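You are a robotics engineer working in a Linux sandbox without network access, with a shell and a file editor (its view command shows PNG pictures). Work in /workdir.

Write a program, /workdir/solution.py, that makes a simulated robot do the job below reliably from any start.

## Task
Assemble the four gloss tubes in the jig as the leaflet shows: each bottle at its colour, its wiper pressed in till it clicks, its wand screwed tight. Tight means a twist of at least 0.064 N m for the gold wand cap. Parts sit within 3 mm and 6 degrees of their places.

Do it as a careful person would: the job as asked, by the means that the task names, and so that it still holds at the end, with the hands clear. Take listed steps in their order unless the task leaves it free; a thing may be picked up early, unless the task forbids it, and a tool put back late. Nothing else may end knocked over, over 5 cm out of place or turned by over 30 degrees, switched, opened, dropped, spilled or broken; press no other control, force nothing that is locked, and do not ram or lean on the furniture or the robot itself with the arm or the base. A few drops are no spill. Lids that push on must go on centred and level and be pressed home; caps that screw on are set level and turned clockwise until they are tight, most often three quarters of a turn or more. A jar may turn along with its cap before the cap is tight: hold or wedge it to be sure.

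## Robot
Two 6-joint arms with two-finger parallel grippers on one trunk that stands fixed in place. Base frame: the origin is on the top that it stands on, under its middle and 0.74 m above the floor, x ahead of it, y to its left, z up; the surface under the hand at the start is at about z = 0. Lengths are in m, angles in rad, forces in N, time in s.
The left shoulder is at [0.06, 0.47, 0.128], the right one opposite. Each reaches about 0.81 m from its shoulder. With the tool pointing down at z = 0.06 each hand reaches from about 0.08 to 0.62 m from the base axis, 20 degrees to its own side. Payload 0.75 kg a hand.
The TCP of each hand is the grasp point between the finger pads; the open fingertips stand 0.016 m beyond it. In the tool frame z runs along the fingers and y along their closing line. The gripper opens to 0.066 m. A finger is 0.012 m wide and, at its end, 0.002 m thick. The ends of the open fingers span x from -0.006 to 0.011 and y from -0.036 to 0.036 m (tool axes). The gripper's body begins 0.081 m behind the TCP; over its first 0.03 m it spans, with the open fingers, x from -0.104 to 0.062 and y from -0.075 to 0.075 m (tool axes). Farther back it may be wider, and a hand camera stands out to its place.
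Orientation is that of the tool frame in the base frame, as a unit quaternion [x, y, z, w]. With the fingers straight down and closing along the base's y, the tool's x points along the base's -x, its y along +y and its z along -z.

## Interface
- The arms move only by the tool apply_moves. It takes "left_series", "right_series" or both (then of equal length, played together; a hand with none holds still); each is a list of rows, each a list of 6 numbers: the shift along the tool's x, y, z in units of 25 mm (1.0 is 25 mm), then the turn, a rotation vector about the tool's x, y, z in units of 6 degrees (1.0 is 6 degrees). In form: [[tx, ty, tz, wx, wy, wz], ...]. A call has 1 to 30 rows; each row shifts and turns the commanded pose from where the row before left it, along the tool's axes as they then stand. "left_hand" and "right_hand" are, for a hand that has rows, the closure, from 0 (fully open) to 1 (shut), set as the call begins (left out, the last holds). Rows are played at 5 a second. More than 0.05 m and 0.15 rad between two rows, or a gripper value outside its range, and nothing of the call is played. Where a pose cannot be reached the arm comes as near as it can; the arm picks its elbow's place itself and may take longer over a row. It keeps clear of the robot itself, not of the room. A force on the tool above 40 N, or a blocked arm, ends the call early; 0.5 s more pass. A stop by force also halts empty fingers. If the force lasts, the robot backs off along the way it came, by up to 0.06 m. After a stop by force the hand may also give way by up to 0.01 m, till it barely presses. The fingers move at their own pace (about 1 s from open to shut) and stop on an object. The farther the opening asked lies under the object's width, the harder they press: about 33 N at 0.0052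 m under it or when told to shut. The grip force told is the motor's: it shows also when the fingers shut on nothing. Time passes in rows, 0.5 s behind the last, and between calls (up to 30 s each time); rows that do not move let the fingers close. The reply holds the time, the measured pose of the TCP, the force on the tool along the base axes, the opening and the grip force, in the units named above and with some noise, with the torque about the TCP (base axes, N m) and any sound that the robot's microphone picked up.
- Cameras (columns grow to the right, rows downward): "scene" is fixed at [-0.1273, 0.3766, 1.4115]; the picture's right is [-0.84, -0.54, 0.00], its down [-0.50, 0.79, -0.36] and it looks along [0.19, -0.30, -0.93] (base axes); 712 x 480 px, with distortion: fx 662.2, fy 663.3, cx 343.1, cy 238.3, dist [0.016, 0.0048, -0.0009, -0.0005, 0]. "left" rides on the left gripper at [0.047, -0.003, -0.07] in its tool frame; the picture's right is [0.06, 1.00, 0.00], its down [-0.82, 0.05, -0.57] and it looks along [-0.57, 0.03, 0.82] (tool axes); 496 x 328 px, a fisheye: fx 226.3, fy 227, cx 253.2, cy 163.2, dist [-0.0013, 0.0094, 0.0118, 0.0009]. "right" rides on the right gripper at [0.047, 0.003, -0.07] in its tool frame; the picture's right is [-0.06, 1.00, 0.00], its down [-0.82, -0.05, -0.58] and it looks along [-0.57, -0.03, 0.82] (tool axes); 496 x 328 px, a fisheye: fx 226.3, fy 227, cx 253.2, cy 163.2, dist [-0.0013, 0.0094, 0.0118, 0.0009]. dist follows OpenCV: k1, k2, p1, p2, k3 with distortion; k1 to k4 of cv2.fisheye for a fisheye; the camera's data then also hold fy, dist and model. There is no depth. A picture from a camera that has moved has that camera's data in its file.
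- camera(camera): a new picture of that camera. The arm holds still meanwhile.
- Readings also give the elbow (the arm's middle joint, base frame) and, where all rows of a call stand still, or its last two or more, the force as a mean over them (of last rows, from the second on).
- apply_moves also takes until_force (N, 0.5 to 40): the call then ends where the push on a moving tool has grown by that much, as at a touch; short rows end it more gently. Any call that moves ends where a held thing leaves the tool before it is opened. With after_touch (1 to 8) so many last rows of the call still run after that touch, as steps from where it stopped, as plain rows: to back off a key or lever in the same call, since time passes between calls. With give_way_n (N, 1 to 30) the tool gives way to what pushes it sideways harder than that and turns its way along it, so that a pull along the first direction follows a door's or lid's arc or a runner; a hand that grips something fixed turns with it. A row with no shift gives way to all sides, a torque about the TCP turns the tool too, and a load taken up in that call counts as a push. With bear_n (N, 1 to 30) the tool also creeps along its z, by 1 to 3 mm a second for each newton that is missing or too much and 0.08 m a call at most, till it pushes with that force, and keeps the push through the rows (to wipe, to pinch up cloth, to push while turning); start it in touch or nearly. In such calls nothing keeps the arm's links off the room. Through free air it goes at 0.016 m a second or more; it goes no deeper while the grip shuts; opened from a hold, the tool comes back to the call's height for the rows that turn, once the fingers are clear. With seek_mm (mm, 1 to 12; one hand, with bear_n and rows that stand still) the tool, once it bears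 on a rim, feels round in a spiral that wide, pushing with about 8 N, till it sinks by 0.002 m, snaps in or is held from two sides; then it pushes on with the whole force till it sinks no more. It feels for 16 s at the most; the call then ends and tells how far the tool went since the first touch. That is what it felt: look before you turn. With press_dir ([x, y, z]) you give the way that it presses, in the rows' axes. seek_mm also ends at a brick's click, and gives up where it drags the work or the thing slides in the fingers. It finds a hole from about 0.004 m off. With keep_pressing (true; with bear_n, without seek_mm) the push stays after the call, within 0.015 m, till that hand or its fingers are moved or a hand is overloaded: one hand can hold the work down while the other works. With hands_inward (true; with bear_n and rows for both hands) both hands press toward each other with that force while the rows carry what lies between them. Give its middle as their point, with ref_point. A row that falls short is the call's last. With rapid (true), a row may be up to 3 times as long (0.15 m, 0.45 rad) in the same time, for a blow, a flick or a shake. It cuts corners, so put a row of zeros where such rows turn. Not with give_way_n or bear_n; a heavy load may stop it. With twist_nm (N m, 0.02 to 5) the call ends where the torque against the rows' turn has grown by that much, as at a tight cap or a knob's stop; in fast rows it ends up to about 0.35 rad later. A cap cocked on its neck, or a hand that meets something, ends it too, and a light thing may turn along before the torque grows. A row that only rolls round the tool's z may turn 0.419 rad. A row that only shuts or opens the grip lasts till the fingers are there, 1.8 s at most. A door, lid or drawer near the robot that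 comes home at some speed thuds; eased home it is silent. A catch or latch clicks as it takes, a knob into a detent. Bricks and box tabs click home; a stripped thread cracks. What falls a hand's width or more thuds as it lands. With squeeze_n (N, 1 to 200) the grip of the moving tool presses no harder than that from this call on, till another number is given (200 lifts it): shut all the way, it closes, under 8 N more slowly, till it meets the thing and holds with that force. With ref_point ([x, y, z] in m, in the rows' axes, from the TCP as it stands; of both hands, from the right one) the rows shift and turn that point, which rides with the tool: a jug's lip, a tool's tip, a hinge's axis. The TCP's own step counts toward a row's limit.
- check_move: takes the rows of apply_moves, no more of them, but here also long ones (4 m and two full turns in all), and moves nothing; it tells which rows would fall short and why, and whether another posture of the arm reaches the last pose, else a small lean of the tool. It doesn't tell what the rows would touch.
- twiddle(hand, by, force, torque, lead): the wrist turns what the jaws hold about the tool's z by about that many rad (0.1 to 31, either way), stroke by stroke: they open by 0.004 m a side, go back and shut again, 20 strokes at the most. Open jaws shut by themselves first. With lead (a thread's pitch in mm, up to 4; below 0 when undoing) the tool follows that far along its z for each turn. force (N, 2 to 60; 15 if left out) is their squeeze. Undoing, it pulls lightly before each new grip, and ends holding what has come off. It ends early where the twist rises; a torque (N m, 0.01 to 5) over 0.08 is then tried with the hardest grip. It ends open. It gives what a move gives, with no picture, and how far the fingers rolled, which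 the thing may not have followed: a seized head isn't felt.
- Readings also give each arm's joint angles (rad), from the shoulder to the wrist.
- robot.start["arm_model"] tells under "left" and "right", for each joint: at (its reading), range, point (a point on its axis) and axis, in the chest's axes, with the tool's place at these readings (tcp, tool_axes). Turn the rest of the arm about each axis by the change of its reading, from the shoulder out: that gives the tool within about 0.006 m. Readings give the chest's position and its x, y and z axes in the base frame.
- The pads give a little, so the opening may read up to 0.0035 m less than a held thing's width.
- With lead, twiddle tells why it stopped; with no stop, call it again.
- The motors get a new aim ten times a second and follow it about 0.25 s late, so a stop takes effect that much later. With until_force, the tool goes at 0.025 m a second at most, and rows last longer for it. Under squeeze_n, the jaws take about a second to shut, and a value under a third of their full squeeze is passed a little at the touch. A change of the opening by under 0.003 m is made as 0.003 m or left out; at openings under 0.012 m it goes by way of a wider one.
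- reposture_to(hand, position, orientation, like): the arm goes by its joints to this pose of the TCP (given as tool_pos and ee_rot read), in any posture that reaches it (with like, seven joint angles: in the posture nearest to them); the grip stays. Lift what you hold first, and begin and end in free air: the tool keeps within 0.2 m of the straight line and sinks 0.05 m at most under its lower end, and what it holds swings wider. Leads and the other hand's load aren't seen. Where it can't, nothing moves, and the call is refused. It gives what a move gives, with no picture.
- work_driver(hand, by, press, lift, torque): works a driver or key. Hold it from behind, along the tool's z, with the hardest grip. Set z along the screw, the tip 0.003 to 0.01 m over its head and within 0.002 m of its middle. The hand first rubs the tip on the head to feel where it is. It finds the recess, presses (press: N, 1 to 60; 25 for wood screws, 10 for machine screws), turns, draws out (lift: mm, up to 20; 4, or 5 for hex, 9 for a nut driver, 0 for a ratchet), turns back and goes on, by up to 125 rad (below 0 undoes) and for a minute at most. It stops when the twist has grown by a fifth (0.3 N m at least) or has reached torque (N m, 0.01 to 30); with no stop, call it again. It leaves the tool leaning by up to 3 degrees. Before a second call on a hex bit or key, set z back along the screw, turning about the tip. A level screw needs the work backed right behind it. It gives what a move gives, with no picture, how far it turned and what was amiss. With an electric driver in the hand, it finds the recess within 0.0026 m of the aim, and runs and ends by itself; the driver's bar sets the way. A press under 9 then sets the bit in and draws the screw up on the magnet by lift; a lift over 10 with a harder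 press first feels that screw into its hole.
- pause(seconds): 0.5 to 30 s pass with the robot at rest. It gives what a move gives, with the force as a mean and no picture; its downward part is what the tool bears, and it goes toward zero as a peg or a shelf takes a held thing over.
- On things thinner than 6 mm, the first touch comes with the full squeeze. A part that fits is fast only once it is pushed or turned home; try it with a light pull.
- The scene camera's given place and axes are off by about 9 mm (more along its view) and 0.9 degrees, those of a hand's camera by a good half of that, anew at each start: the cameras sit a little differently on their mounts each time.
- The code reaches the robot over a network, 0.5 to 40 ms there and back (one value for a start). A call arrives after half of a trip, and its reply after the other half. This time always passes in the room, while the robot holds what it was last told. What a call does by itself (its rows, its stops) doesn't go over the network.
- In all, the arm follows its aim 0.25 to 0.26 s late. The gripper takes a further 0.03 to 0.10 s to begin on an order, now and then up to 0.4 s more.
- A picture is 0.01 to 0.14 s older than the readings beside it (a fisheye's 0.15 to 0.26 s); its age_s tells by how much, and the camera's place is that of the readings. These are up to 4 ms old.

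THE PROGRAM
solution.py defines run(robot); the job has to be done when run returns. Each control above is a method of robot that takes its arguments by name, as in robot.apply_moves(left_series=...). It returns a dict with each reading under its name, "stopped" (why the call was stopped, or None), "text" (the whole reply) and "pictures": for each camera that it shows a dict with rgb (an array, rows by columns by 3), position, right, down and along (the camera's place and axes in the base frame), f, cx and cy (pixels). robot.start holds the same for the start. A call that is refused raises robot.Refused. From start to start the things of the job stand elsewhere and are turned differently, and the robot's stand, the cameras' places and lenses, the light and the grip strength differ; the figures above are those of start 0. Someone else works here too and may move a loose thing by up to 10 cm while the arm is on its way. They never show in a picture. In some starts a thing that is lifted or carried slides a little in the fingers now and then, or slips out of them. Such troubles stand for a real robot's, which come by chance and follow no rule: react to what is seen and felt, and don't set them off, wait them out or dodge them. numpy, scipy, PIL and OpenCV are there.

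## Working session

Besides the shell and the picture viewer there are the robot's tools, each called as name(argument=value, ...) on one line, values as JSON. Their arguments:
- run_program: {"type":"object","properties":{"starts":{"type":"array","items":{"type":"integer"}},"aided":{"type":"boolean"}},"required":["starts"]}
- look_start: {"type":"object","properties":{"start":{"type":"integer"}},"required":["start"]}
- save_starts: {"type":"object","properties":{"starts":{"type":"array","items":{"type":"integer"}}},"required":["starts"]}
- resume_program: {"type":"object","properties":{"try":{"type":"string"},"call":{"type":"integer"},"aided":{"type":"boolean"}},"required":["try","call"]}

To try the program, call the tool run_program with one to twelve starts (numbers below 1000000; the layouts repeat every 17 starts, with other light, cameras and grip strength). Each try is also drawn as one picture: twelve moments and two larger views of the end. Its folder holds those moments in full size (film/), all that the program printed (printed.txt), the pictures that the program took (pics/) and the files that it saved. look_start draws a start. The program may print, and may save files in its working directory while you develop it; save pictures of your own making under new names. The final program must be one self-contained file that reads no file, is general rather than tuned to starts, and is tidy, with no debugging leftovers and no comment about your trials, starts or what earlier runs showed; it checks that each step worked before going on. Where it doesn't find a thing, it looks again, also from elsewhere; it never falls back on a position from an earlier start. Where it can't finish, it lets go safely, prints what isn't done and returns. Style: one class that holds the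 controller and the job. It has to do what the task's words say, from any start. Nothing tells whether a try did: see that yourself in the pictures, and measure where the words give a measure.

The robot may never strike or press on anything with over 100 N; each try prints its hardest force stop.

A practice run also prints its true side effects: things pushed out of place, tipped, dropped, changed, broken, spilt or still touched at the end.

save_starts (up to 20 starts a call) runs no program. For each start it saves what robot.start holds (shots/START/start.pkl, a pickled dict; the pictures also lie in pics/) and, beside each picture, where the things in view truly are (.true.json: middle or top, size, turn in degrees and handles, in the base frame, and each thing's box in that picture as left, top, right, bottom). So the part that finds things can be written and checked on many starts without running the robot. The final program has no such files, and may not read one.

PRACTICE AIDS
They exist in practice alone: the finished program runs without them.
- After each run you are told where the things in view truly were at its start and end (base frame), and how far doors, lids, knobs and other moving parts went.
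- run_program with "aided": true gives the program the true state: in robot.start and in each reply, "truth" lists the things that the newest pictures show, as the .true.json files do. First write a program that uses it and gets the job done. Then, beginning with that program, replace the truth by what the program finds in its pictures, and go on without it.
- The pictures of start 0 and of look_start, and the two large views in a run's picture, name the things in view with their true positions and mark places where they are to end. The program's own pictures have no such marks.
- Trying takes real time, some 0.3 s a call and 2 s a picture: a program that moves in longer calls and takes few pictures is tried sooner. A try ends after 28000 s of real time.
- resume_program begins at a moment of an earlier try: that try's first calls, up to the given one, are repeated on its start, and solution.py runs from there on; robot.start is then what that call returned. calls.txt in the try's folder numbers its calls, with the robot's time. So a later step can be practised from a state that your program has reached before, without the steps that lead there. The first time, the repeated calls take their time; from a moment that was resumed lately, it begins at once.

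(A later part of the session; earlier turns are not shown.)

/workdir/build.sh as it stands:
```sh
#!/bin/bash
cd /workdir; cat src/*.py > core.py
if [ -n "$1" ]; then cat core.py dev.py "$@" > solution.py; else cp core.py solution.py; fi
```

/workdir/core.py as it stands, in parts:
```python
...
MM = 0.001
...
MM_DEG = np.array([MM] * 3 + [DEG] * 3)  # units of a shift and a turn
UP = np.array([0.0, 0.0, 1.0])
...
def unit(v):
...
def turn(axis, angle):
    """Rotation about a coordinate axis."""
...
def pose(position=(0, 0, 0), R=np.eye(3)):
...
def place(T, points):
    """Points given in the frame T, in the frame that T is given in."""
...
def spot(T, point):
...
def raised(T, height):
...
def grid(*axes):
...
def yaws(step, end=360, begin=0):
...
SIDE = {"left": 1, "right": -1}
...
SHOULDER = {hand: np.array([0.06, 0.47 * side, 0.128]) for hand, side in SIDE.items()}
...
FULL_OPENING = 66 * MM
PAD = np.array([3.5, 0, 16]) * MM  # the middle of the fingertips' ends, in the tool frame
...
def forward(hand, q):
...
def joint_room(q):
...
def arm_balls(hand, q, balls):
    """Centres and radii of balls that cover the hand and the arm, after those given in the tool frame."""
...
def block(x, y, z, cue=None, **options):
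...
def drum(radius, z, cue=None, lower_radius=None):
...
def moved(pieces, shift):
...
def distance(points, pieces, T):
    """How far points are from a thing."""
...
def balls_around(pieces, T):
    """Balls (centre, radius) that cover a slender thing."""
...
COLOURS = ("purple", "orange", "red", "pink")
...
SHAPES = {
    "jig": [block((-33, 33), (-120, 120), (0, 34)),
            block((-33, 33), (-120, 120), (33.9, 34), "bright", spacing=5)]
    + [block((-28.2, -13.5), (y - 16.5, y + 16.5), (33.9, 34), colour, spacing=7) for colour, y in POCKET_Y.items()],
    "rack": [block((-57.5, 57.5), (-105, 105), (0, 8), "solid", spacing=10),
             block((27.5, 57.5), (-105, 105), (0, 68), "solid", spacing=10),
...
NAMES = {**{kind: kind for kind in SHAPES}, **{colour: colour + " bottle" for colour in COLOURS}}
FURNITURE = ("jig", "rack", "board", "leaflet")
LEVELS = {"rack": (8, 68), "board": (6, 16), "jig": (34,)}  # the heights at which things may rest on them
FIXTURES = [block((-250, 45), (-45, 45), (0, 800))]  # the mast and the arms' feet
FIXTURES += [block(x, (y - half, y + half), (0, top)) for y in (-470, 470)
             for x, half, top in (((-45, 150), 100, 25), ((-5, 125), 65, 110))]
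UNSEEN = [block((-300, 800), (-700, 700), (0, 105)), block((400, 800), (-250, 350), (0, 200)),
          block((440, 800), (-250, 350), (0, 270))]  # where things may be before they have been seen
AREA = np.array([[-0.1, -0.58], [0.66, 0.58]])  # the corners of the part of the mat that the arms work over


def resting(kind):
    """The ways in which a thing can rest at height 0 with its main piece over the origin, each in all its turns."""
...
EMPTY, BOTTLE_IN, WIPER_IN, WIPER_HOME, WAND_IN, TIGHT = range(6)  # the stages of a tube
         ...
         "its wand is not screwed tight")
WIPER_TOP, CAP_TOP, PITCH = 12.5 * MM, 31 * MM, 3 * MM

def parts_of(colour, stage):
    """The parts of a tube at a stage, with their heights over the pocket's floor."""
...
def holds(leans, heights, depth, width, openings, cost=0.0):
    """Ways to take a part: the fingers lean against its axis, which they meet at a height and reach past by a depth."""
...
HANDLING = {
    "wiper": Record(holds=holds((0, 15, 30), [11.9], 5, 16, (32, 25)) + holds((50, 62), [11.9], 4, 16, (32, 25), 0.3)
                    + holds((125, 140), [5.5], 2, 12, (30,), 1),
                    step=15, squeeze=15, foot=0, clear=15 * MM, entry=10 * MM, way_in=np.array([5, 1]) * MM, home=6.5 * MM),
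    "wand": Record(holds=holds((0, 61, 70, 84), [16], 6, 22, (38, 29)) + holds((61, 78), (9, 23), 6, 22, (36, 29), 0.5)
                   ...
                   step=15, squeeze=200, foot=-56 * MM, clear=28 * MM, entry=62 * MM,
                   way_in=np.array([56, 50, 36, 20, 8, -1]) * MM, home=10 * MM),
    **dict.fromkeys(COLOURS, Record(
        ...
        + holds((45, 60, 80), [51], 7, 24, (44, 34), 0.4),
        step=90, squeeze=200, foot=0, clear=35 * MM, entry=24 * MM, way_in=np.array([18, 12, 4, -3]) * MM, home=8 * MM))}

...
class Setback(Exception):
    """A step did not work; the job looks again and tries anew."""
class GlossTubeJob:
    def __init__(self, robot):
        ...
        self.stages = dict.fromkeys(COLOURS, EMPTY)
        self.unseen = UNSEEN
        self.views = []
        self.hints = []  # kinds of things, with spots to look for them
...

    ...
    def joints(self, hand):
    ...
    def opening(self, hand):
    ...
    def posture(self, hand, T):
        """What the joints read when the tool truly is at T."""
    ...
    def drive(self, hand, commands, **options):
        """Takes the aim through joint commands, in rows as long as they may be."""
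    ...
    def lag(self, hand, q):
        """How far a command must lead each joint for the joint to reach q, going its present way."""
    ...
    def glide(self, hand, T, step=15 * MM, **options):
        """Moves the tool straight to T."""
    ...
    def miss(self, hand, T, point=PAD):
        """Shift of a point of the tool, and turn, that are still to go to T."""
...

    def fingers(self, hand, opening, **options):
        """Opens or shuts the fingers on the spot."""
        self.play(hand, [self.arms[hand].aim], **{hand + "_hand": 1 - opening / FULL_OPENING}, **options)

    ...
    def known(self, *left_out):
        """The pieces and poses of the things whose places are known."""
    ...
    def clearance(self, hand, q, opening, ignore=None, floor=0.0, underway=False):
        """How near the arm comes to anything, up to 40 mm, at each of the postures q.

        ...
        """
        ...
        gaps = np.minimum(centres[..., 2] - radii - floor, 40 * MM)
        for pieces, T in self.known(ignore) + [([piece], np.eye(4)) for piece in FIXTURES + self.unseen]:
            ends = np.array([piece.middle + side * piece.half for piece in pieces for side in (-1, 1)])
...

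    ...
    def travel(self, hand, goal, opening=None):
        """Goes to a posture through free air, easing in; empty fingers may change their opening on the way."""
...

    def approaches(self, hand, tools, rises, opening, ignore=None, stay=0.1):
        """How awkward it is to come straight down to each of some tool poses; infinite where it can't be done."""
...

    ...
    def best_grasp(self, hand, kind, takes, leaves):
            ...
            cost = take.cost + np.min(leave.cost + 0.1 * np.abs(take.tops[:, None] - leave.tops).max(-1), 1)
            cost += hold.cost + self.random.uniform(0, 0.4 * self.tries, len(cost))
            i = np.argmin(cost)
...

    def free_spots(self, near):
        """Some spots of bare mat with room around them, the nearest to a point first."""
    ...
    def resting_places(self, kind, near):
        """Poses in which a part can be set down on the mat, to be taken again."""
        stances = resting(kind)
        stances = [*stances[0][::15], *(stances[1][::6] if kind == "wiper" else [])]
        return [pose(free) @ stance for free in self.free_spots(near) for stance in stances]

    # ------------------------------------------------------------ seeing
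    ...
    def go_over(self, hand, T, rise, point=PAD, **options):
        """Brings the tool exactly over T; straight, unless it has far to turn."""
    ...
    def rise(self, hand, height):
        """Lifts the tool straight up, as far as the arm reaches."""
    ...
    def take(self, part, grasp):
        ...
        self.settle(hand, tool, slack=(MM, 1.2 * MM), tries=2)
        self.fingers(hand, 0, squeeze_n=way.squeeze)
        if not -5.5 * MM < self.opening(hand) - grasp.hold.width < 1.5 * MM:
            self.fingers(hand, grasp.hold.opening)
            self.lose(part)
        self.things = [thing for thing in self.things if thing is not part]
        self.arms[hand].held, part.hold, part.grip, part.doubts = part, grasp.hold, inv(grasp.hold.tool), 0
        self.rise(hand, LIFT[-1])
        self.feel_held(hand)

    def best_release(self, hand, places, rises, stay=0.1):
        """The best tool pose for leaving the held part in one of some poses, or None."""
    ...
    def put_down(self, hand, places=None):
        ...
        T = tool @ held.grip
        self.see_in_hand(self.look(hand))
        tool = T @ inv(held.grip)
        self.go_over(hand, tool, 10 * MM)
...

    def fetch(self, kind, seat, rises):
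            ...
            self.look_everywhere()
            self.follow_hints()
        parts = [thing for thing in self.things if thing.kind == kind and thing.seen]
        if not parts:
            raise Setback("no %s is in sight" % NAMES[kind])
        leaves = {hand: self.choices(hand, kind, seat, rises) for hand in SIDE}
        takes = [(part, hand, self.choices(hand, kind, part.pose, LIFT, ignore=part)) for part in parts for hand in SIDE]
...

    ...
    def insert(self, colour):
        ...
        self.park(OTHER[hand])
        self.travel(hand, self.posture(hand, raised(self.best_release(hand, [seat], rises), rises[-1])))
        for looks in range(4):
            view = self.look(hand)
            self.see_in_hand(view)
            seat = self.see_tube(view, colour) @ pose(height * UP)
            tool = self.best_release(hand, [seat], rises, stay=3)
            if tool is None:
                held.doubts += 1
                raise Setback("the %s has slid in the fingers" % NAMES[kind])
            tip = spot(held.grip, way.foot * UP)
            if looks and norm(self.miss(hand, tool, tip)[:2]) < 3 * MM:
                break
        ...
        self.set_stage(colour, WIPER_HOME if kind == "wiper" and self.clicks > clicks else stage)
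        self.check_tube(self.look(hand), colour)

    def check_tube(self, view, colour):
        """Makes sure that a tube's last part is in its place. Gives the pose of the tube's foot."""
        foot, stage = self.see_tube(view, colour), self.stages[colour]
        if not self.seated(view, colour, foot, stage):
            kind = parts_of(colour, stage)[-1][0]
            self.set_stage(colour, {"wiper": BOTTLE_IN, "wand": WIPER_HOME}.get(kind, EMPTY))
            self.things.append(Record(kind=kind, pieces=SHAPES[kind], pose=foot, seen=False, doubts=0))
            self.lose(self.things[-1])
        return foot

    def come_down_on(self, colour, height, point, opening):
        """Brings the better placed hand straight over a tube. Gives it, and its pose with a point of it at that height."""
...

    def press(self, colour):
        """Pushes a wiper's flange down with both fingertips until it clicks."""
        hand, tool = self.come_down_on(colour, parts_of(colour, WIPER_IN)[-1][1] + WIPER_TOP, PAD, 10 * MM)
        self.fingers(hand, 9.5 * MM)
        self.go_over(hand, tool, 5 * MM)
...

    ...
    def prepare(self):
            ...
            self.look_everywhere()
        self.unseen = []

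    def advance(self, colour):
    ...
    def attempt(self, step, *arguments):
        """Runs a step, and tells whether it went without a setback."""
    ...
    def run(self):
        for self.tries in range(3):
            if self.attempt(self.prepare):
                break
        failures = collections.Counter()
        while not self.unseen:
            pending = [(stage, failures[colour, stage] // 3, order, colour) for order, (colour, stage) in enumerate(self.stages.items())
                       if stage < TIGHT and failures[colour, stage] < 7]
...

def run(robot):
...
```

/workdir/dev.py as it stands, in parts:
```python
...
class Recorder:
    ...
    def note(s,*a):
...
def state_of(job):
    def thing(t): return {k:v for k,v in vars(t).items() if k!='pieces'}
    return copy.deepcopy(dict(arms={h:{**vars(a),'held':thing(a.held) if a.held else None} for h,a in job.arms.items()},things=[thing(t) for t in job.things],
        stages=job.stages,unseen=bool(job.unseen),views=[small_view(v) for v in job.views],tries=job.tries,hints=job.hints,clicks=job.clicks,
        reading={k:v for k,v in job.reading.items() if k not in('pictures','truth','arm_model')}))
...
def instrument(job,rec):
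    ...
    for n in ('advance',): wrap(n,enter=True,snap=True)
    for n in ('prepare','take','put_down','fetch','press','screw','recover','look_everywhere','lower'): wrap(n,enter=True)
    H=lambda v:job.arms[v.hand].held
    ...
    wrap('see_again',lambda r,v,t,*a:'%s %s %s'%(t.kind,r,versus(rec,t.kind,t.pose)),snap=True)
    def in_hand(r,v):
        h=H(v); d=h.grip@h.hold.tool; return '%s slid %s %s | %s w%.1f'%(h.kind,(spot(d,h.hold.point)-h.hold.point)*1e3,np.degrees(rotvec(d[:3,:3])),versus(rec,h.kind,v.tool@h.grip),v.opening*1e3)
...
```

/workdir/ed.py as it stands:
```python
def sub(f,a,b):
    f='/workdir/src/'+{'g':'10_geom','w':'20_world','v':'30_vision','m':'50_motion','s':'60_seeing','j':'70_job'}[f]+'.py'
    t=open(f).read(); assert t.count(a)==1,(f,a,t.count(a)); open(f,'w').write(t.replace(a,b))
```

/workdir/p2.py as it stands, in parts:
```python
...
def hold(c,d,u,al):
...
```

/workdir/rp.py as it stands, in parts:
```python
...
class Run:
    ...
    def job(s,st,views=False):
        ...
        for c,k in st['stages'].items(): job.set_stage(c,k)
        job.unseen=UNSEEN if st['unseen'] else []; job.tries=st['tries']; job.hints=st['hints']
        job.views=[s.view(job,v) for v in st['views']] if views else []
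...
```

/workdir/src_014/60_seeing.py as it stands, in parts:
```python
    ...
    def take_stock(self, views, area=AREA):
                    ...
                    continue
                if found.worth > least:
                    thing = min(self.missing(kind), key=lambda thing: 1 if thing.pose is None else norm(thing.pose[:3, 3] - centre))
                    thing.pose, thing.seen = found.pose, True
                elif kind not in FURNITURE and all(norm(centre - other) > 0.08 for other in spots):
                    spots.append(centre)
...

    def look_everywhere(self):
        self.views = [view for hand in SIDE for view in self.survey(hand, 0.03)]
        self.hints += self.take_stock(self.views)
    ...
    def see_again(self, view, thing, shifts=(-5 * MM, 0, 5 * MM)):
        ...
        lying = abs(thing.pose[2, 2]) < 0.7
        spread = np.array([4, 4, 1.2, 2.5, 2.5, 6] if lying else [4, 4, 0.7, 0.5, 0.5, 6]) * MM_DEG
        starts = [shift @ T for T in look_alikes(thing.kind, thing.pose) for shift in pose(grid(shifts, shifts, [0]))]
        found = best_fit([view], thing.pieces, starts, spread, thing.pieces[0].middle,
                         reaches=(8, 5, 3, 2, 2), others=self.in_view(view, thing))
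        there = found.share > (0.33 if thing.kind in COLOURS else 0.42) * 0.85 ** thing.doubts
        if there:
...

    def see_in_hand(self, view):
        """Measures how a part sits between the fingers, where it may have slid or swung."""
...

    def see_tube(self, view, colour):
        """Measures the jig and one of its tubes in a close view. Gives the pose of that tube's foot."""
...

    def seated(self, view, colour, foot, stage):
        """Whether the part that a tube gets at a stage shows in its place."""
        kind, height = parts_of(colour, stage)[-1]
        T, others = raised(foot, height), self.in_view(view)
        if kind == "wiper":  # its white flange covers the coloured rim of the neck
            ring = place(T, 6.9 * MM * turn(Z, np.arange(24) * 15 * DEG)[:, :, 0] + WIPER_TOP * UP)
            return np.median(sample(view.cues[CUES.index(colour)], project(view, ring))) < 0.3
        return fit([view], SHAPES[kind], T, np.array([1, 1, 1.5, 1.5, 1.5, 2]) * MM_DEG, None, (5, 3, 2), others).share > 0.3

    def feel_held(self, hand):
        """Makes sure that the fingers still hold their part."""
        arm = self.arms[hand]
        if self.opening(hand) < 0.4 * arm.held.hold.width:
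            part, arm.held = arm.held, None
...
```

```bash
cd /workdir && python - <<'E'
from ed import sub
# ---- world
sub('w','''FIXTURES = [block((-250, 45), (-45, 45), (0, 800))]  # the mast and the arms' feet
FIXTURES += [block(x, (y - half, y + half), (0, top)) for y in (-470, 470)
             for x, half, top in (((-45, 150), 100, 25), ((-5, 125), 65, 110))]
UNSEEN = [block((-300, 800), (-700, 700), (0, 105)), block((400, 800), (-250, 350), (0, 200)),
          block((440, 800), (-250, 350), (0, 270))]  # where things may be before they have been seen
AREA = np.array([[-0.1, -0.58], [0.66, 0.58]])  # the corners of the part of the mat that the arms work over
''','''ARM_FOOT = [block((-105, 90), (-100, 100), (0, 25)), block((-65, 65), (-65, 65), (0, 110)), drum(95, (75, 195))]
MAST = block((-250, 45), (-45, 45), (0, 800))
FIXTURES = [MAST, *(piece for shoulder in SHOULDER.values() for piece in moved(ARM_FOOT, shoulder * [1, 1, 0]))]
AREA = np.array([[-0.1, -0.58], [0.66, 0.58]])  # the corners of the part of the mat that the arms work over


def wall(x):
    return block((x, x + 300), (-900, 900), (0, 900))


UNSEEN = [block((-300, 800), (-700, 700), (0, 105)), block((400, 800), (-250, 350), (0, 200)),
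          block((440, 800), (-250, 350), (0, 270)), wall(570)]  # where things may be before they have been seen
''')
sub('w','holds((0, 15, 30), [11.9], 5, 16, (32, 25))','holds((0, 15, 30), [11.9], 4.8, 16, (32, 25))')
sub('w','way_in=np.array([5, 1]) * MM, home=6.5 * MM','way_in=np.array([5, 0]) * MM, home=7.8 * MM')
sub('w','* MM, home=10 * MM','* MM, home=6 * MM')
sub('w','* MM, home=8 * MM','* MM, home=13 * MM')
# ---- controller
sub('m','''        self.unseen = UNSEEN
''','''        self.askew = dict.fromkeys(COLOURS, False)  # whether a tube's wiper sat askew when it was last seen
        self.fixtures = FIXTURES + UNSEEN
        self.clutter = np.zeros((0, 2))  # spots where something lies that is no part of the job
''')
sub('m','for piece in FIXTURES + self.unseen]','for piece in self.fixtures]')
sub('m','''    def fingers(self, hand, opening, **options):
''','''    def relax(self, hand):
        """Takes the push off the joints, so that the tool stays put while the fingers move."""
        self.arms[hand].way, q = np.zeros(6), self.joints(hand)
        self.drive(hand, [q + self.lag(hand, q)])

    def fingers(self, hand, opening, **options):
''')
sub('m','''    def approaches(self''','''    def before_mat(self, hand, T):
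        """A free posture near T in which the camera sees the held part against the bare mat."""
        arm, shifts = self.arms[hand], grid(*[np.arange(-0.12, 0.121, 0.03)] * 2, (0, 0.04))
        eye, things = (T @ arm.mount)[:3, 3], [*self.known(), (self.fixtures, np.eye(4))]
        outline = np.vstack([piece.edges[::5, 0] for piece in arm.held.pieces]) * [2, 2, 1.1]
        rays = unit(place(T @ arm.held.grip, outline) - eye)
        cost = np.array([hidden(there + rays * there[2] / np.maximum(-rays[:, 2:], 0.3), there, things).mean()
                         for there in eye + shifts]) + 2 * norm(shifts, axis=1)
        q = self.posture(hand, pose(shifts) @ T)
        free = (joint_room(q) > 0) & (self.clearance(hand, q, self.opening(hand), underway=True) > 15 * MM)
        return q[np.argmin(cost + 2 * ~free)]

    def approaches(self''')
sub('m','''self.random.uniform(0, 0.4 * self.tries, len(cost))''','''self.random.uniform(0, 0.7 * self.tries, len(cost))''')
sub('m','''        stances = resting(kind)
        stances = [*stances[0][::15], *(stances[1][::6] if kind == "wiper" else [])]
        return [pose(free) @ stance for free in self.free_spots(near) for stance in stances]
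''','''        stances, places = resting(kind), []
        stances = [*stances[0][::15], *(stances[1][::6] if kind == "wiper" else [])]
        for free, stance in itertools.product(self.free_spots(near), stances):
            balls = balls_around(SHAPES[kind], stance)
            offset = free - (balls[:, :3].min(0) + balls[:, :3].max(0)) * [0.5, 0.5, 0]
            if min((distance(balls[:, :3] + offset, *thing) - balls[:, 3]).min() for thing in self.known()) > 15 * MM:
                places.append(pose(offset) @ stance)
        return places
''')
# ---- seeing
sub('s','''                if found.worth > least:
''','''                cluttered = norm(self.clutter - centre[:2], axis=1).min(initial=1) < 6 * MM
                if found.worth > (0.3 if cluttered else least):
''')
sub('s','''elif kind not in FURNITURE and all(norm''','''elif kind not in FURNITURE and not cluttered and all(norm''')
sub('s','''    def look_everywhere(self):
''','''    def note_clutter(self):
        """Once all the job's things are known, whatever else shows on the mat is not to be taken for one of them."""
        if all(thing.seen for thing in self.things) and not len(self.clutter):
            spots = grid(*(np.arange(*ends, 4 * MM) for ends in AREA.T), [4 * MM])
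            spots = spots[plan_of(self.views, spots.astype("f4"), ["solid"])["solid"] > 0.6]
            self.clutter = spots[np.min([distance(spots, *thing) for thing in self.known()], 0) > 40 * MM, :2]

    def look_everywhere(self):
''')
sub('s','''        spread = np.array([4, 4, 1.2, 2.5, 2.5, 6] if lying else [4, 4, 0.7, 0.5, 0.5, 6]) * MM_DEG
''','''        spread = np.array([4, 4, 1.2, 2.5, 2.5, 6] if lying else [4, 4, 0.7, 0.5, 0.5, 6]) * MM_DEG
        if norm(view.pose[:3, 3] - thing.pose[:3, 3]) < 0.13:  # from this near, its size tells how far it is
            spread[2] *= 3
''')
sub('s','* 0.85 ** thing.doubts','* 0.85 ** min(thing.doubts, 2)')
t=open('src/60_seeing.py').read(); a=t.index('    def see_in_hand'); b=t.index('    def see_tube')
t=t[:a]+'''    def see_in_hand(self, view, proof):
        """Measures how a part sits between the fingers. To believe that it has slid or swung, the fit has to be better by
        a share of its outline, the proof. A wiper in the hand's shadow is too dim to be measured."""
        held = self.arms[view.hand].held
        self.feel_held(view.hand)
        if held.kind == "wiper":
            return
        frame, spread = view.tool @ pose(held.hold.point), np.array([2, 0.7, 2, 1, 2, 1.5]) * MM_DEG
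        slides = grid((0, -6, 6), [0], (0, -6, 6), [0], (0, -9, 9, -18, 18, -27, 27), [0]) * MM_DEG
        fits = [fit([view], held.pieces, T, spread, frame, (7, 5, 3, 2, 2)) for T in nudged(view.tool @ held.grip, frame, slides)]
        found = max(fits, key=lambda found: found.shown * (found.share - 1 / 3 + proof * (found is fits[0])))
        if found.share > 0.3:
            held.grip = inv(view.tool) @ fit([view], held.pieces, found.pose, spread, frame, (3, 2)).pose

'''+t[b:]
a=t.index('    def seated'); b=t.index('    def feel_held')
t=t[:a]+'''    def seated(self, view, colour, foot, stage):
        """Whether the part that a tube gets at a stage shows in its place."""
        kind, height = parts_of(colour, stage)[-1]
        spread = np.array([1, 1, 1.5, 1.5, 1.5, 2]) * MM_DEG
        found = fit([view], SHAPES[kind], raised(foot, height), spread, None, (4, 3, 2), self.in_view(view))
        return found.share > (0.53 if kind == "wiper" else 0.3)

    def bare(self, view, colour, foot):
        """Whether the coloured rim of a bottle's neck shows all round."""
        rim = place(foot, 7 * MM * yaws(15)[:, :3, 0] + NECK_TOP * UP)
        return np.percentile(sample(view.cues[CUES.index(colour)], project(view, rim)), 25) > 0.3

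'''+t[b:]
open('src/60_seeing.py','w').write(t)
sub('w','WIPER_TOP, CAP_TOP, PITCH = 12.5 * MM, 31 * MM, 3 * MM','NECK_TOP, WIPER_TOP, CAP_TOP, PITCH = 73 * MM, 12.5 * MM, 31 * MM, 3 * MM')
# ---- job
sub('j','''        self.fingers(hand, 0, squeeze_n=way.squeeze)
        if not -5.5 * MM < self.opening(hand) - grasp.hold.width < 1.5 * MM:
            self.fingers(hand, grasp.hold.opening)
            self.lose(part)
        self.things = [thing for thing in self.things if thing is not part]
        self.arms[hand].held, part.hold, part.grip, part.doubts = part, grasp.hold, inv(grasp.hold.tool), 0
''','''        self.relax(hand)
        self.fingers(hand, 0, squeeze_n=way.squeeze)
        if not -(2.9 + 0.7 * self.tries) * MM < self.opening(hand) - grasp.hold.width < 1.2 * MM:
            self.fingers(hand, grasp.hold.opening)
            self.lose(part)
        offset = self.miss(hand, tool, grasp.hold.point)[:3] @ tool[:3, :3] * [1, 0, 1]  # the fingers centre it between them
        self.things = [thing for thing in self.things if thing is not part]
        self.arms[hand].held, part.hold, part.grip, part.doubts = part, grasp.hold, pose(offset) @ inv(grasp.hold.tool), 0
''')
sub('j','''        self.feel_held(hand)
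        self.fingers(hand, arm.held.hold.opening)
''','''        self.relax(hand)
        self.feel_held(hand)
        self.fingers(hand, arm.held.hold.opening)
''')
sub('j','''        self.see_in_hand(self.look(hand))
''','''        self.see_in_hand(self.look(hand), 0.05)
''')
sub('j','''        self.travel(hand, self.posture(hand, raised(self.best_release(hand, [seat], rises), rises[-1])))
        for looks in range(4):
            view = self.look(hand)
            self.see_in_hand(view)
            seat = self.see_tube(view, colour) @ pose(height * UP)
            tool = self.best_release(hand, [seat], rises, stay=3)
            if tool is None:
                held.doubts += 1
                raise Setback("the %s has slid in the fingers" % NAMES[kind])
            tip = spot(held.grip, way.foot * UP)
''','''
        def release(stay):
            tool = self.best_release(hand, [seat], rises, stay)
            if tool is None:
                held.doubts += 1
                raise Setback("the %s has slid in the fingers" % NAMES[kind])
            return tool

        if kind == "wand":  # its white stem doesn't show against the jig
            self.travel(hand, self.before_mat(hand, raised(release(0.1), rises[-1])))
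            self.see_in_hand(self.look(hand), 0.05)
        self.travel(hand, self.posture(hand, raised(release(0.1), rises[-1])))
        for looks in range(4):
            view = self.look(hand)
            self.see_in_hand(view, 0.15)
            seat = self.see_tube(view, colour) @ pose(height * UP)
            tool, tip = release(3), spot(held.grip, way.foot * UP)
''')
sub('j','''        self.check_tube(self.look(hand), colour)

    def check_tube(self, view, colour):
        """Makes sure that a tube's last part is in its place. Gives the pose of the tube's foot."""
        foot, stage = self.see_tube(view, colour), self.stages[colour]
        if not self.seated(view, colour, foot, stage):
            kind = parts_of(colour, stage)[-1][0]
''','''        self.check_tube(self.look(hand), colour)
        if self.askew[colour]:
            self.straighten(colour)

    def check_tube(self, view, colour):
        """Makes sure that a tube's last part is there. Gives the pose of the tube's foot."""
        foot, stage = self.see_tube(view, colour), self.stages[colour]
        kind, seated = parts_of(colour, stage)[-1][0], self.seated(view, colour, foot, stage)
        self.askew[colour] = kind == "wiper" and not seated and not self.bare(view, colour, foot)
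        if not seated and not self.askew[colour]:
''')
sub('j','''    def press(self, colour):
        """Pushes a wiper's flange down with both fingertips until it clicks."""
        hand, tool = self.come_down_on(colour, parts_of(colour, WIPER_IN)[-1][1] + WIPER_TOP, PAD, 10 * MM)
''','''    def straighten(self, colour):
        """Centres a wiper that sits askew by closing the fingers lightly on the neck, first one way and then across."""
        hand, tool = self.come_down_on(colour, NECK_TOP - 2 * MM, PAD, 40 * MM)
        across = pose(PAD) @ pose(R=turn(Z, SIDE[hand] * np.sign(self.joints(hand)[5]) * np.pi / 2)) @ pose(-PAD)
        for T in (tool, tool @ across):
            self.go_over(hand, T, 20 * MM)
            self.go_over(hand, T, 0)
            self.fingers(hand, 15 * MM, squeeze_n=8)
            self.fingers(hand, 40 * MM)
            self.rise(hand, 20 * MM)
        self.rise(hand, 20 * MM)
        self.check_tube(self.look(hand), colour)

    def press(self, colour):
        """Pushes a wiper's flange down with both fingertips until it clicks."""
        hand, tool = self.come_down_on(colour, parts_of(colour, WIPER_IN)[-1][1] + WIPER_TOP, PAD, 10 * MM)
        if self.askew[colour] and self.tries < 3:
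            self.straighten(colour)
            raise Setback("the %s tube's wiper sat askew" % colour)
''')
sub('j','''        self.unseen = []
''','''        leaflet = self.things[FURNITURE.index("leaflet")]
        back = leaflet.pose[0, 3] + 0.14 if leaflet.seen else self.jig.pose[0, 3] + 0.4  # the leaflet stands before the wall
        self.fixtures = [*FIXTURES, wall(back / MM)]
''')
sub('j','''        self.follow_hints()
        if not self.jig.seen:
            self.look_everywhere()
''','''        self.follow_hints()
        self.note_clutter()
        if not self.jig.seen:
            self.look_everywhere()
''')
sub('j','''        for self.tries in range(3):
            if self.attempt(self.prepare):
                break
        failures = collections.Counter()
        while not self.unseen:
''','''        ready, failures = False, collections.Counter()
        while not ready and self.tries < 3:
            ready = self.attempt(self.prepare)
            self.tries += 1
        while ready:
''')
E
sed -i "s/unseen=bool(job.unseen),/fixtures=job.fixtures[-1].middle[0] if len(job.fixtures)==len(FIXTURES)+1 else None,clutter=job.clutter.astype('f2'),askew=job.askew,/; s/'recover','look_everywhere','lower'/'recover','look_everywhere','lower','straighten'/; s/def in_hand(r,v):/def in_hand(r,v,*a):/" dev.py
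python - <<'E'
t=open('/workdir/rp.py').read()
t=t.replace("job.unseen=UNSEEN if st['unseen'] else []; ","job.fixtures=FIXTURES+(UNSEEN if st.get('unseen',not st.get('fixtures')) else [wall(st['fixtures']*1e3-150)] if st.get('fixtures') else []); job.clutter=st.get('clutter',job.clutter).astype(float); ")
open('/workdir/rp.py','w').write(t)
E
./build.sh; cat u2.py | head -40; grep -n "unseen" *.py src/* | grep -v "^core\|^solution" | cut -c1-150
```

```text
from u1 import *
import vz,pickle,util
np.set_printoptions(precision=1)
def setup(s,load=True):
    views,T=vz.calibrated(s); job=GlossTubeJob(fake.Fake(s-17)); job.views=views
    for h in SIDE: job.arms[h].aim=job.robot.T[h]=forward(h,PARKED[h]); job.reading=job.robot.apply_moves(**{h+'_series':[[0]*6]})
    for t,(k,P) in zip(job.things,pickle.load(open(f'viz/map{s}.pkl','rb'))): t.pose=P; t.seen=P is not None
    job.unseen=[]
    for t in job.things:
        if t.seen and t.kind=='wand' and abs(t.pose[2,2])<.5:
            m=middle('wand',t.pose); a=unit(t.pose[:3,2]*[1,1,0]); R=turn(Z,np.arctan2(a[1],a[0]))@turn(Y,np.pi/2)
            m[2]=.011 if m[2]<.015 else .019; t.pose=pose(m-R@[0,0,.0155],R)
    return job,views,T
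if __name__=='__main__':
  for s,k in((17,'wiper'),(18,'leaflet'),(25,'leaflet'),(19,'leaflet')):
    job,views,T=setup(s); th=[t for t in job.things if t.kind==k][-1]; th.seen=False
    print(s,[(round(f.worth,2),f.pose[:3,3]*1e3) for f in job.search(views,th,AREA)[:6]],[t['centre'] for t in T if k in t['name']])
    if s==17:
        P=[truth_pose(t)[1] for t in T if k in t['name'] and t['tilt']>45][0]
        V=best_views(views,th.pieces,P,[]); util.sheet([vz.crop(v,k,P,25,6) for v in V],'viz/a.png',cols=5)
rp.py:24:        job.fixtures=FIXTURES+(UNSEEN if st.get('unseen',not st.get('fixtures')) else [wall(st['fixtures']*1e3-150)] if st.get('fixtures') el
u1.py:17:    t0=time.time(); job.jig.pose=vz.tpose(T,'jig'); job.jig.seen=True; job.take_stock(views); job.unseen=[]
u2.py:8:    job.unseen=[]
```

```bash
cd /workdir && sed -i 's/job.unseen=\[\]/job.fixtures=[*FIXTURES,wall(job.things[3].pose[0,3]*1e3+140)]/' u1.py u2.py && (OMP_NUM_THREADS=1 timeout 570 python u5.py 17 19 21 23 25 27 29 31 33 > /tmp/a.txt 2>&1 &  OMP_NUM_THREADS=1 timeout 570 python u5.py 18 20 22 24 26 28 30 32 > /tmp/b.txt 2>&1; wait); sort -n /tmp/a.txt /tmp/b.txt
```

```text
17 | l1.1 l0.5 l0.4 l0.1 | r0.5 r0.8 r2.7 r l30 s0 a30 h12 o32 c3.5 | | r2.6 r l25 s15 a70 h16 o38 c4.4 r2.7 RELAY[200. -47.] l2.4 r l0 s0 a90 h-34 o13 c4.1 RELAY[200.  -7.] l2.4 | 52s
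18 | l0.4 l0.1 l1.1 l0.2 | r0.5 r0.9 r1.3 r2.1 | | l2.7 r2.6 r2.9 r3.4 RELAY[ 153. -140.] r2.8 | 41s
19 | l0.4 l0.2 l0.2 l0.2 | r0.5 r0.8 r1.3 r2.0 | | r3.2 r2.9 r2.6 r l15 s15 a90 h-34 o13 c5.8 RELAY[ 360. -392.] r3.0 | 65s
20 | l0.4 l0.2 l0.3 l0.2 | r0.5 l0.6 r1.5 l1.6 | | r0.5 r2.4 l l25 s15 a70 h16 o38 c4.5 r l32 s15 a61 h16 o38 c5.4 | 42s
21 | l0.4 l0.3 l1.1 l0.1 | r0.5 l0.7 r1.5 r2.1 | | r2.9 r3.4 RELAY[ 153. -160.] r2.5 r l15 s15 a90 h-10 o13 c6.3 RELAY[ 172. -140.] r2.3 r l22 s0 a112 h-10 o13 c8.3 RELAY[ 172. -140.] r3.2 | 127s
22 | l0.6 l0.3 l0.3 l0.1 | r0.5 r0.6 r0.9 r3.4 | | r2.4 r l29 s0 a61 h16 o38 c3.6 l l16 s15 a84 h16 o29 c3.6 RELAY[320.  13.] l2.4 r1.3 RELAY[ 340. -147.] l2.7 | 66s
23 | l0.4 l0.3 l0.2 l0.1 | r0.5 r0.8 r1.2 r2.0 | | l2.9 r l25 s15 a70 h16 o29 c5.0 r l0 s0 a90 h-34 o13 c3.7 RELAY[ 153. -180.] r2.5 r l26 s15 a112 h-10 o13 c6.0 RELAY[ 153. -160.] r2.4 | 89s
24 | l1.1 l0.5 l1.1 l0.2 | r0.4 r0.7 r1.1 r2.0 | | l2.8 r l29 s0 a61 h23 o36 c3.5 r l29 s0 a61 h16 o38 c4.4 r l18 s15 a100 h16 o29 c4.7 RELAY[ 192. -180.] r3.0 | 41s
25 | l0.5 l0.2 l0.2 l0.1 | r0.5 r0.9 r1.4 r2.7 | | l3.1 r l32 s15 a61 h16 o38 c4.3 l l24 s0 a66 h-34 o13 c4.5 RELAY[ 140. -147.] l2.3 r l24 s0 a114 h-34 o13 c6.2 RELAY[ 153. -160.] r2.5 | 85s
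26 | l0.4 l0.2 l0.3 l0.1 | r0.7 r0.8 r1.1 r1.6 | | l l25 s15 a70 h16 o38 c4.5 r2.9 RELAY[260.  -7.] l3.1 r l0 s0 a90 h-10 o13 c4.1 RELAY[ 407. -220.] r2.8 r l15 s15 a90 h-10 o13 c5.7 RELAY[260.  13.] l l25 s15 a70 h16 o29 c4.8 | 102s
27 | l1.1 l0.5 l0.2 l0.2 | r0.5 r0.8 r1.1 r1.6 | | r3.1 r2.5 r l32 s15 a61 h23 o36 c5.3 r l0 s0 a90 h-34 o13 c6.8 RELAY[ 172. -180.] r2.2 | 72s
28 | l0.4 l0.2 l0.3 l0.1 | r0.5 r0.6 r1.1 r2.2 | | l2.7 r3.2 r l25 s15 a70 h16 o29 c4.7 !!no free way for the right arm r2.5 RELAY[280.  13.] l2.3 | 49s
30 | l0.5 l0.3 l0.4 l0.1 | r0.5 r0.6 r0.9 r1.4 | | l2.5 r l32 s15 a61 h16 o38 c4.4 r l24 s0 a114 h-21 o13 c5.2 RELAY[320.  93.] l2.3 r l30 s30 a90 h-10 o13 c10.4 RELAY[153. 200.] l2.5 | 74s
32 | l0.6 l0.3 l0.3 l0.2 | r0.5 r0.5 r0.9 r1.7 !!no free way for the right arm | | !!no free way for the right arm r l32 s15 a61 h16 o38 c4.5 r l32 s15 a61 h16 o38 c5.1 r l16 s15 a84 h16 o29 c8.0 RELAY[320. -47.] l3.3 | 71s
```

```bash
cd /workdir && cat > x12.py <<'E'
import core,numpy as np
from core import *
R0=GlossTubeJob.route
def route(s,hand,goal,opening):
    try: return R0(s,hand,goal,opening)
    except Setback:
        b=s.joints(hand); print('fail',hand,np.round(b,2),np.round(goal,2),'tcp',forward(hand,b)[:3,3]*1e3,forward(hand,goal)[:3,3]*1e3)
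        P=np.linspace(b,goal,12); print(s.clearance(hand,P,opening,floor=.045,underway=True)*1e3)
        for q in P[[0,3,6,9,11]]:
            C,r=arm_balls(hand,q,[[0,0,0,0]]); d=np.array([distance(C,[p],np.eye(4))-r for p in s.fixtures]); print(np.unravel_index(d.argmin(),d.shape),d.min()*1e3,end='; ')
        print(); raise
GlossTubeJob.route=route
exec(open('u5.py').read())
E
(OMP_NUM_THREADS=1 timeout 570 python x12.py 28 > /tmp/a.txt 2>&1 &  OMP_NUM_THREADS=1 timeout 570 python x12.py 32 > /tmp/b.txt 2>&1; wait); cat /tmp/a.txt /tmp/b.txt
```

```text
fail right [ 1. -0.  3. -0.  1.  1.] [1. 1. 1. 1. 2. 1.] tcp [ 188. -347.  108.] [185.  97. 202.]
[ 8. 31. 24. 23. 23. 29. 36. 20. -6. -2. 13. 12.]
(np.int64(6), np.int64(1)) 13.373096190004004; (np.int64(6), np.int64(22)) 65.90037575165155; (np.int64(6), np.int64(22)) 52.30661304254578; (np.int64(6), np.int64(22)) 24.05491633904829; (np.int64(6), np.int64(22)) 16.82911271906238; 
28 | l0.4 l0.2 l0.3 l0.1 | r0.5 r0.6 r1.1 r2.2 | | l2.7 r3.2 r l25 s15 a70 h16 o29 c4.7 !!no free way for the right arm r2.5 RELAY[280.  13.] l2.3 | 47s
fail right [ 1. -0.  2. -0.  2. -0.] [ 1.  1.  1. -0.  1. -2.] tcp [  83. -342.  106.] [220. 104. 148.]
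[  8.  39.  40.  40.  15.  -6. -19. -14.  -3.  12.  24.  18.]
(np.int64(6), np.int64(6)) 13.402497430853515; (np.int64(0), np.int64(12)) 45.083277833859235; (np.int64(0), np.int64(12)) -13.565999844389571; (np.int64(0), np.int64(12)) 16.767512365517106; (np.int64(6), np.int64(22)) 23.238359797161294; 
fail right [ 1. -0.  2. -0.  2. -0.] [ 0. -0.  2.  0.  1. -2.] tcp [  83. -342.  106.] [ 234. -379.  107.]
[-4. -4. -2.  1.  6. 11. 17. 17. 13. 11. 10. 10.]
(np.int64(6), np.int64(6)) 13.402497430853515; (np.int64(6), np.int64(6)) 18.44412798433355; (np.int64(6), np.int64(5)) 25.430291518838448; (np.int64(6), np.int64(5)) 16.08659837244213; (np.int64(6), np.int64(5)) 14.558770936508616; 
32 | l0.6 l0.3 l0.3 l0.2 | r0.5 r0.5 r0.9 r1.7 !!no free way for the right arm | | !!no free way for the right arm r l32 s15 a61 h16 o38 c4.5 r l32 s15 a61 h16 o38 c5.1 r l16 s15 a84 h16 o29 c8.0 RELAY[320. -47.] l3.3 | 67s
```

```bash
cd /workdir && python - <<'E'
from ed import sub
sub('w','''ARM_FOOT = [block((-105, 90), (-100, 100), (0, 25)), block((-65, 65), (-65, 65), (0, 110)), drum(95, (75, 195))]
''','''ARM_FOOT = [block((-105, 90), (-100, 100), (0, 25)), block((-65, 65), (-65, 65), (0, 110))]
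''')
sub('w','''AREA = np''','''KEEP_OUT = [moved([drum(95, (-55, 65))], shoulder)[0] for shoulder in SHOULDER.values()]  # the robot stops a hand here
AREA = np''')
sub('m','''        for pieces, T in self.known(ignore) + [([piece], np.eye(4)) for piece in self.fixtures]:
''','''        fixtures = self.fixtures + ([] if underway else KEEP_OUT)
        for pieces, T in self.known(ignore) + [([piece], np.eye(4)) for piece in fixtures]:
''')
sub('m','for spread in np.linspace(0, 0.5, 250):','for spread in np.linspace(0, 0.55, 400):')
sub('m','for corners, yielding in zip(routes, np.linspace(0, 20 * MM, len(routes))):','for corners, care in zip(routes, np.linspace(1, 0.2, len(routes))):')
sub('m','needed = np.minimum((ends + 0.06 * np.maximum(gone - 0.03, 0)).min(1), 30 * MM - yielding)','needed = np.minimum((ends + care * 0.06 * np.maximum(gone - 0.03, 0)).min(1), care * 30 * MM)')
E
./build.sh; (OMP_NUM_THREADS=1 timeout 570 python x12.py 28 29 31 > /tmp/a.txt 2>&1 &  OMP_NUM_THREADS=1 timeout 570 python x12.py 32 33 > /tmp/b.txt 2>&1; wait); cat /tmp/a.txt /tmp/b.txt
```

```text
28 | l0.4 l0.2 l0.3 l0.1 | r0.5 r0.6 r1.0 r2.1 | | l2.7 r3.1 r l25 s15 a70 h16 o29 c4.6 r2.5 RELAY[280.  13.] l2.3 | 42s
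29 | l0.6 l0.3 l0.3 l0.1 | r0.4 r0.4 r0.9 r1.5 | | l l25 s15 a70 h16 o29 c4.1 r l25 s15 a70 h16 o29 c4.7 r l24 s0 a114 h-34 o13 c5.0 RELAY[160. -92.] r2.9 r l30 s30 a90 h-10 o13 c11.2 RELAY[ 153. -240.] r2.8 | 65s
31 | l0.4 l0.3 l0.3 l0.2 | r0.5 r0.8 r1.2 r1.8 | | l2.4 r l29 s0 a61 h23 o29 c4.7 r3.0 RELAY[320. 113.] l2.3 r l45 s45 a90 h-10 o13 c6.9 RELAY[340. -27.] l2.1 | 63s
32 | l0.6 l0.3 l0.3 l0.2 | r0.5 r0.5 r0.9 r1.7 | | r2.9 r l32 s15 a61 h16 o38 c4.5 r l32 s15 a61 h16 o38 c5.0 r l16 s15 a84 h16 o29 c8.0 RELAY[320. -47.] l3.3 | 60s
33 | l0.4 l0.2 l1.1 l0.2 | r0.4 r0.9 r1.3 r2.0 | | l2.5 r2.9 r l0 s0 a90 h-34 o13 c3.6 RELAY[ 153. -160.] r2.7 r l26 s15 a112 h-10 o13 c5.9 RELAY[ 153. -160.] r2.3 | 72s
```

```bash
cd /workdir && cat > j1.py <<'E'
def main(job,rec):
    "fault injection"
    rng=np.random.default_rng(int(abs(rec.start['left_tool_pos'][0]*1e4+rec.start['right_tool_pos'][1]*1e6))+SEED)
    plan={k:(int(rng.integers(4)),rng.uniform(0,1)) for k,p in ODDS.items() if rng.uniform()<p}; rec.note('FAULTS',plan)
    def due(key,stage): return key in plan and sum(s>=stage for s in job.stages.values())==plan[key][0]
    play,lower,travel,insert=job.play,job.lower,job.travel,job.insert; state=Record(travelling=False)
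    def travel_(*a,**k):
        state.travelling=True
        try: return travel(*a,**k)
        finally: state.travelling=False
    def play_(hand,aims,**o):
        held=job.arms[hand].held
        if held and state.travelling:
            key='bottle' if held.kind in COLOURS else held.kind
            if due(key,{'bottle':1,'wiper':2,'wand':4}[key]):
                k=int(plan.pop(key)[1]*max(len(aims)-5,0))
                if k: play(hand,aims[:k],**o)
                rec.note('DROP',held.kind,job.tool(hand)[:3,3]*1e3)
                play(hand,aims[k:k+3],**{hand+'_hand':1-(held.hold.width+.012)/FULL_OPENING}); job.fingers(hand,0); return False
        return play(hand,aims,**o)
    def lower_(hand,tool,way):
        if job.arms[hand].held.kind=='wiper' and due('shallow',2):
            u=plan.pop('shallow')[1]; rec.note('SHALLOW',u); T=pose(2.2*MM*turn(Z,u*6.28)[:,0])@tool
            job.go_over(hand,T,way.entry+4*MM); job.glide(hand,raised(T,9*MM),learn=False); return True
        return lower(hand,tool,way)
    def insert_(colour):
        if due('jig',1) and any(a.held for a in job.arms.values()):
            u=plan.pop('jig')[1]; rec.note('JIG MOVED',u); job.jig.pose=pose(.07*turn(Z,u*6.28)[:,0])@job.jig.pose@pose(R=turn(Z,.2))
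        return insert(colour)
    job.play,job.lower,job.travel,job.insert=play_,lower_,travel_,insert_
    job.run()
SEED=1; ODDS=dict(bottle=.6,wiper=1,wand=.7,shallow=.8,jig=.3)
E
./build.sh j1.py && python -c "import ast;ast.parse(open('solution.py').read())" && python -m pyflakes core.py 2>/dev/null | head
```

```text
(no output)
```

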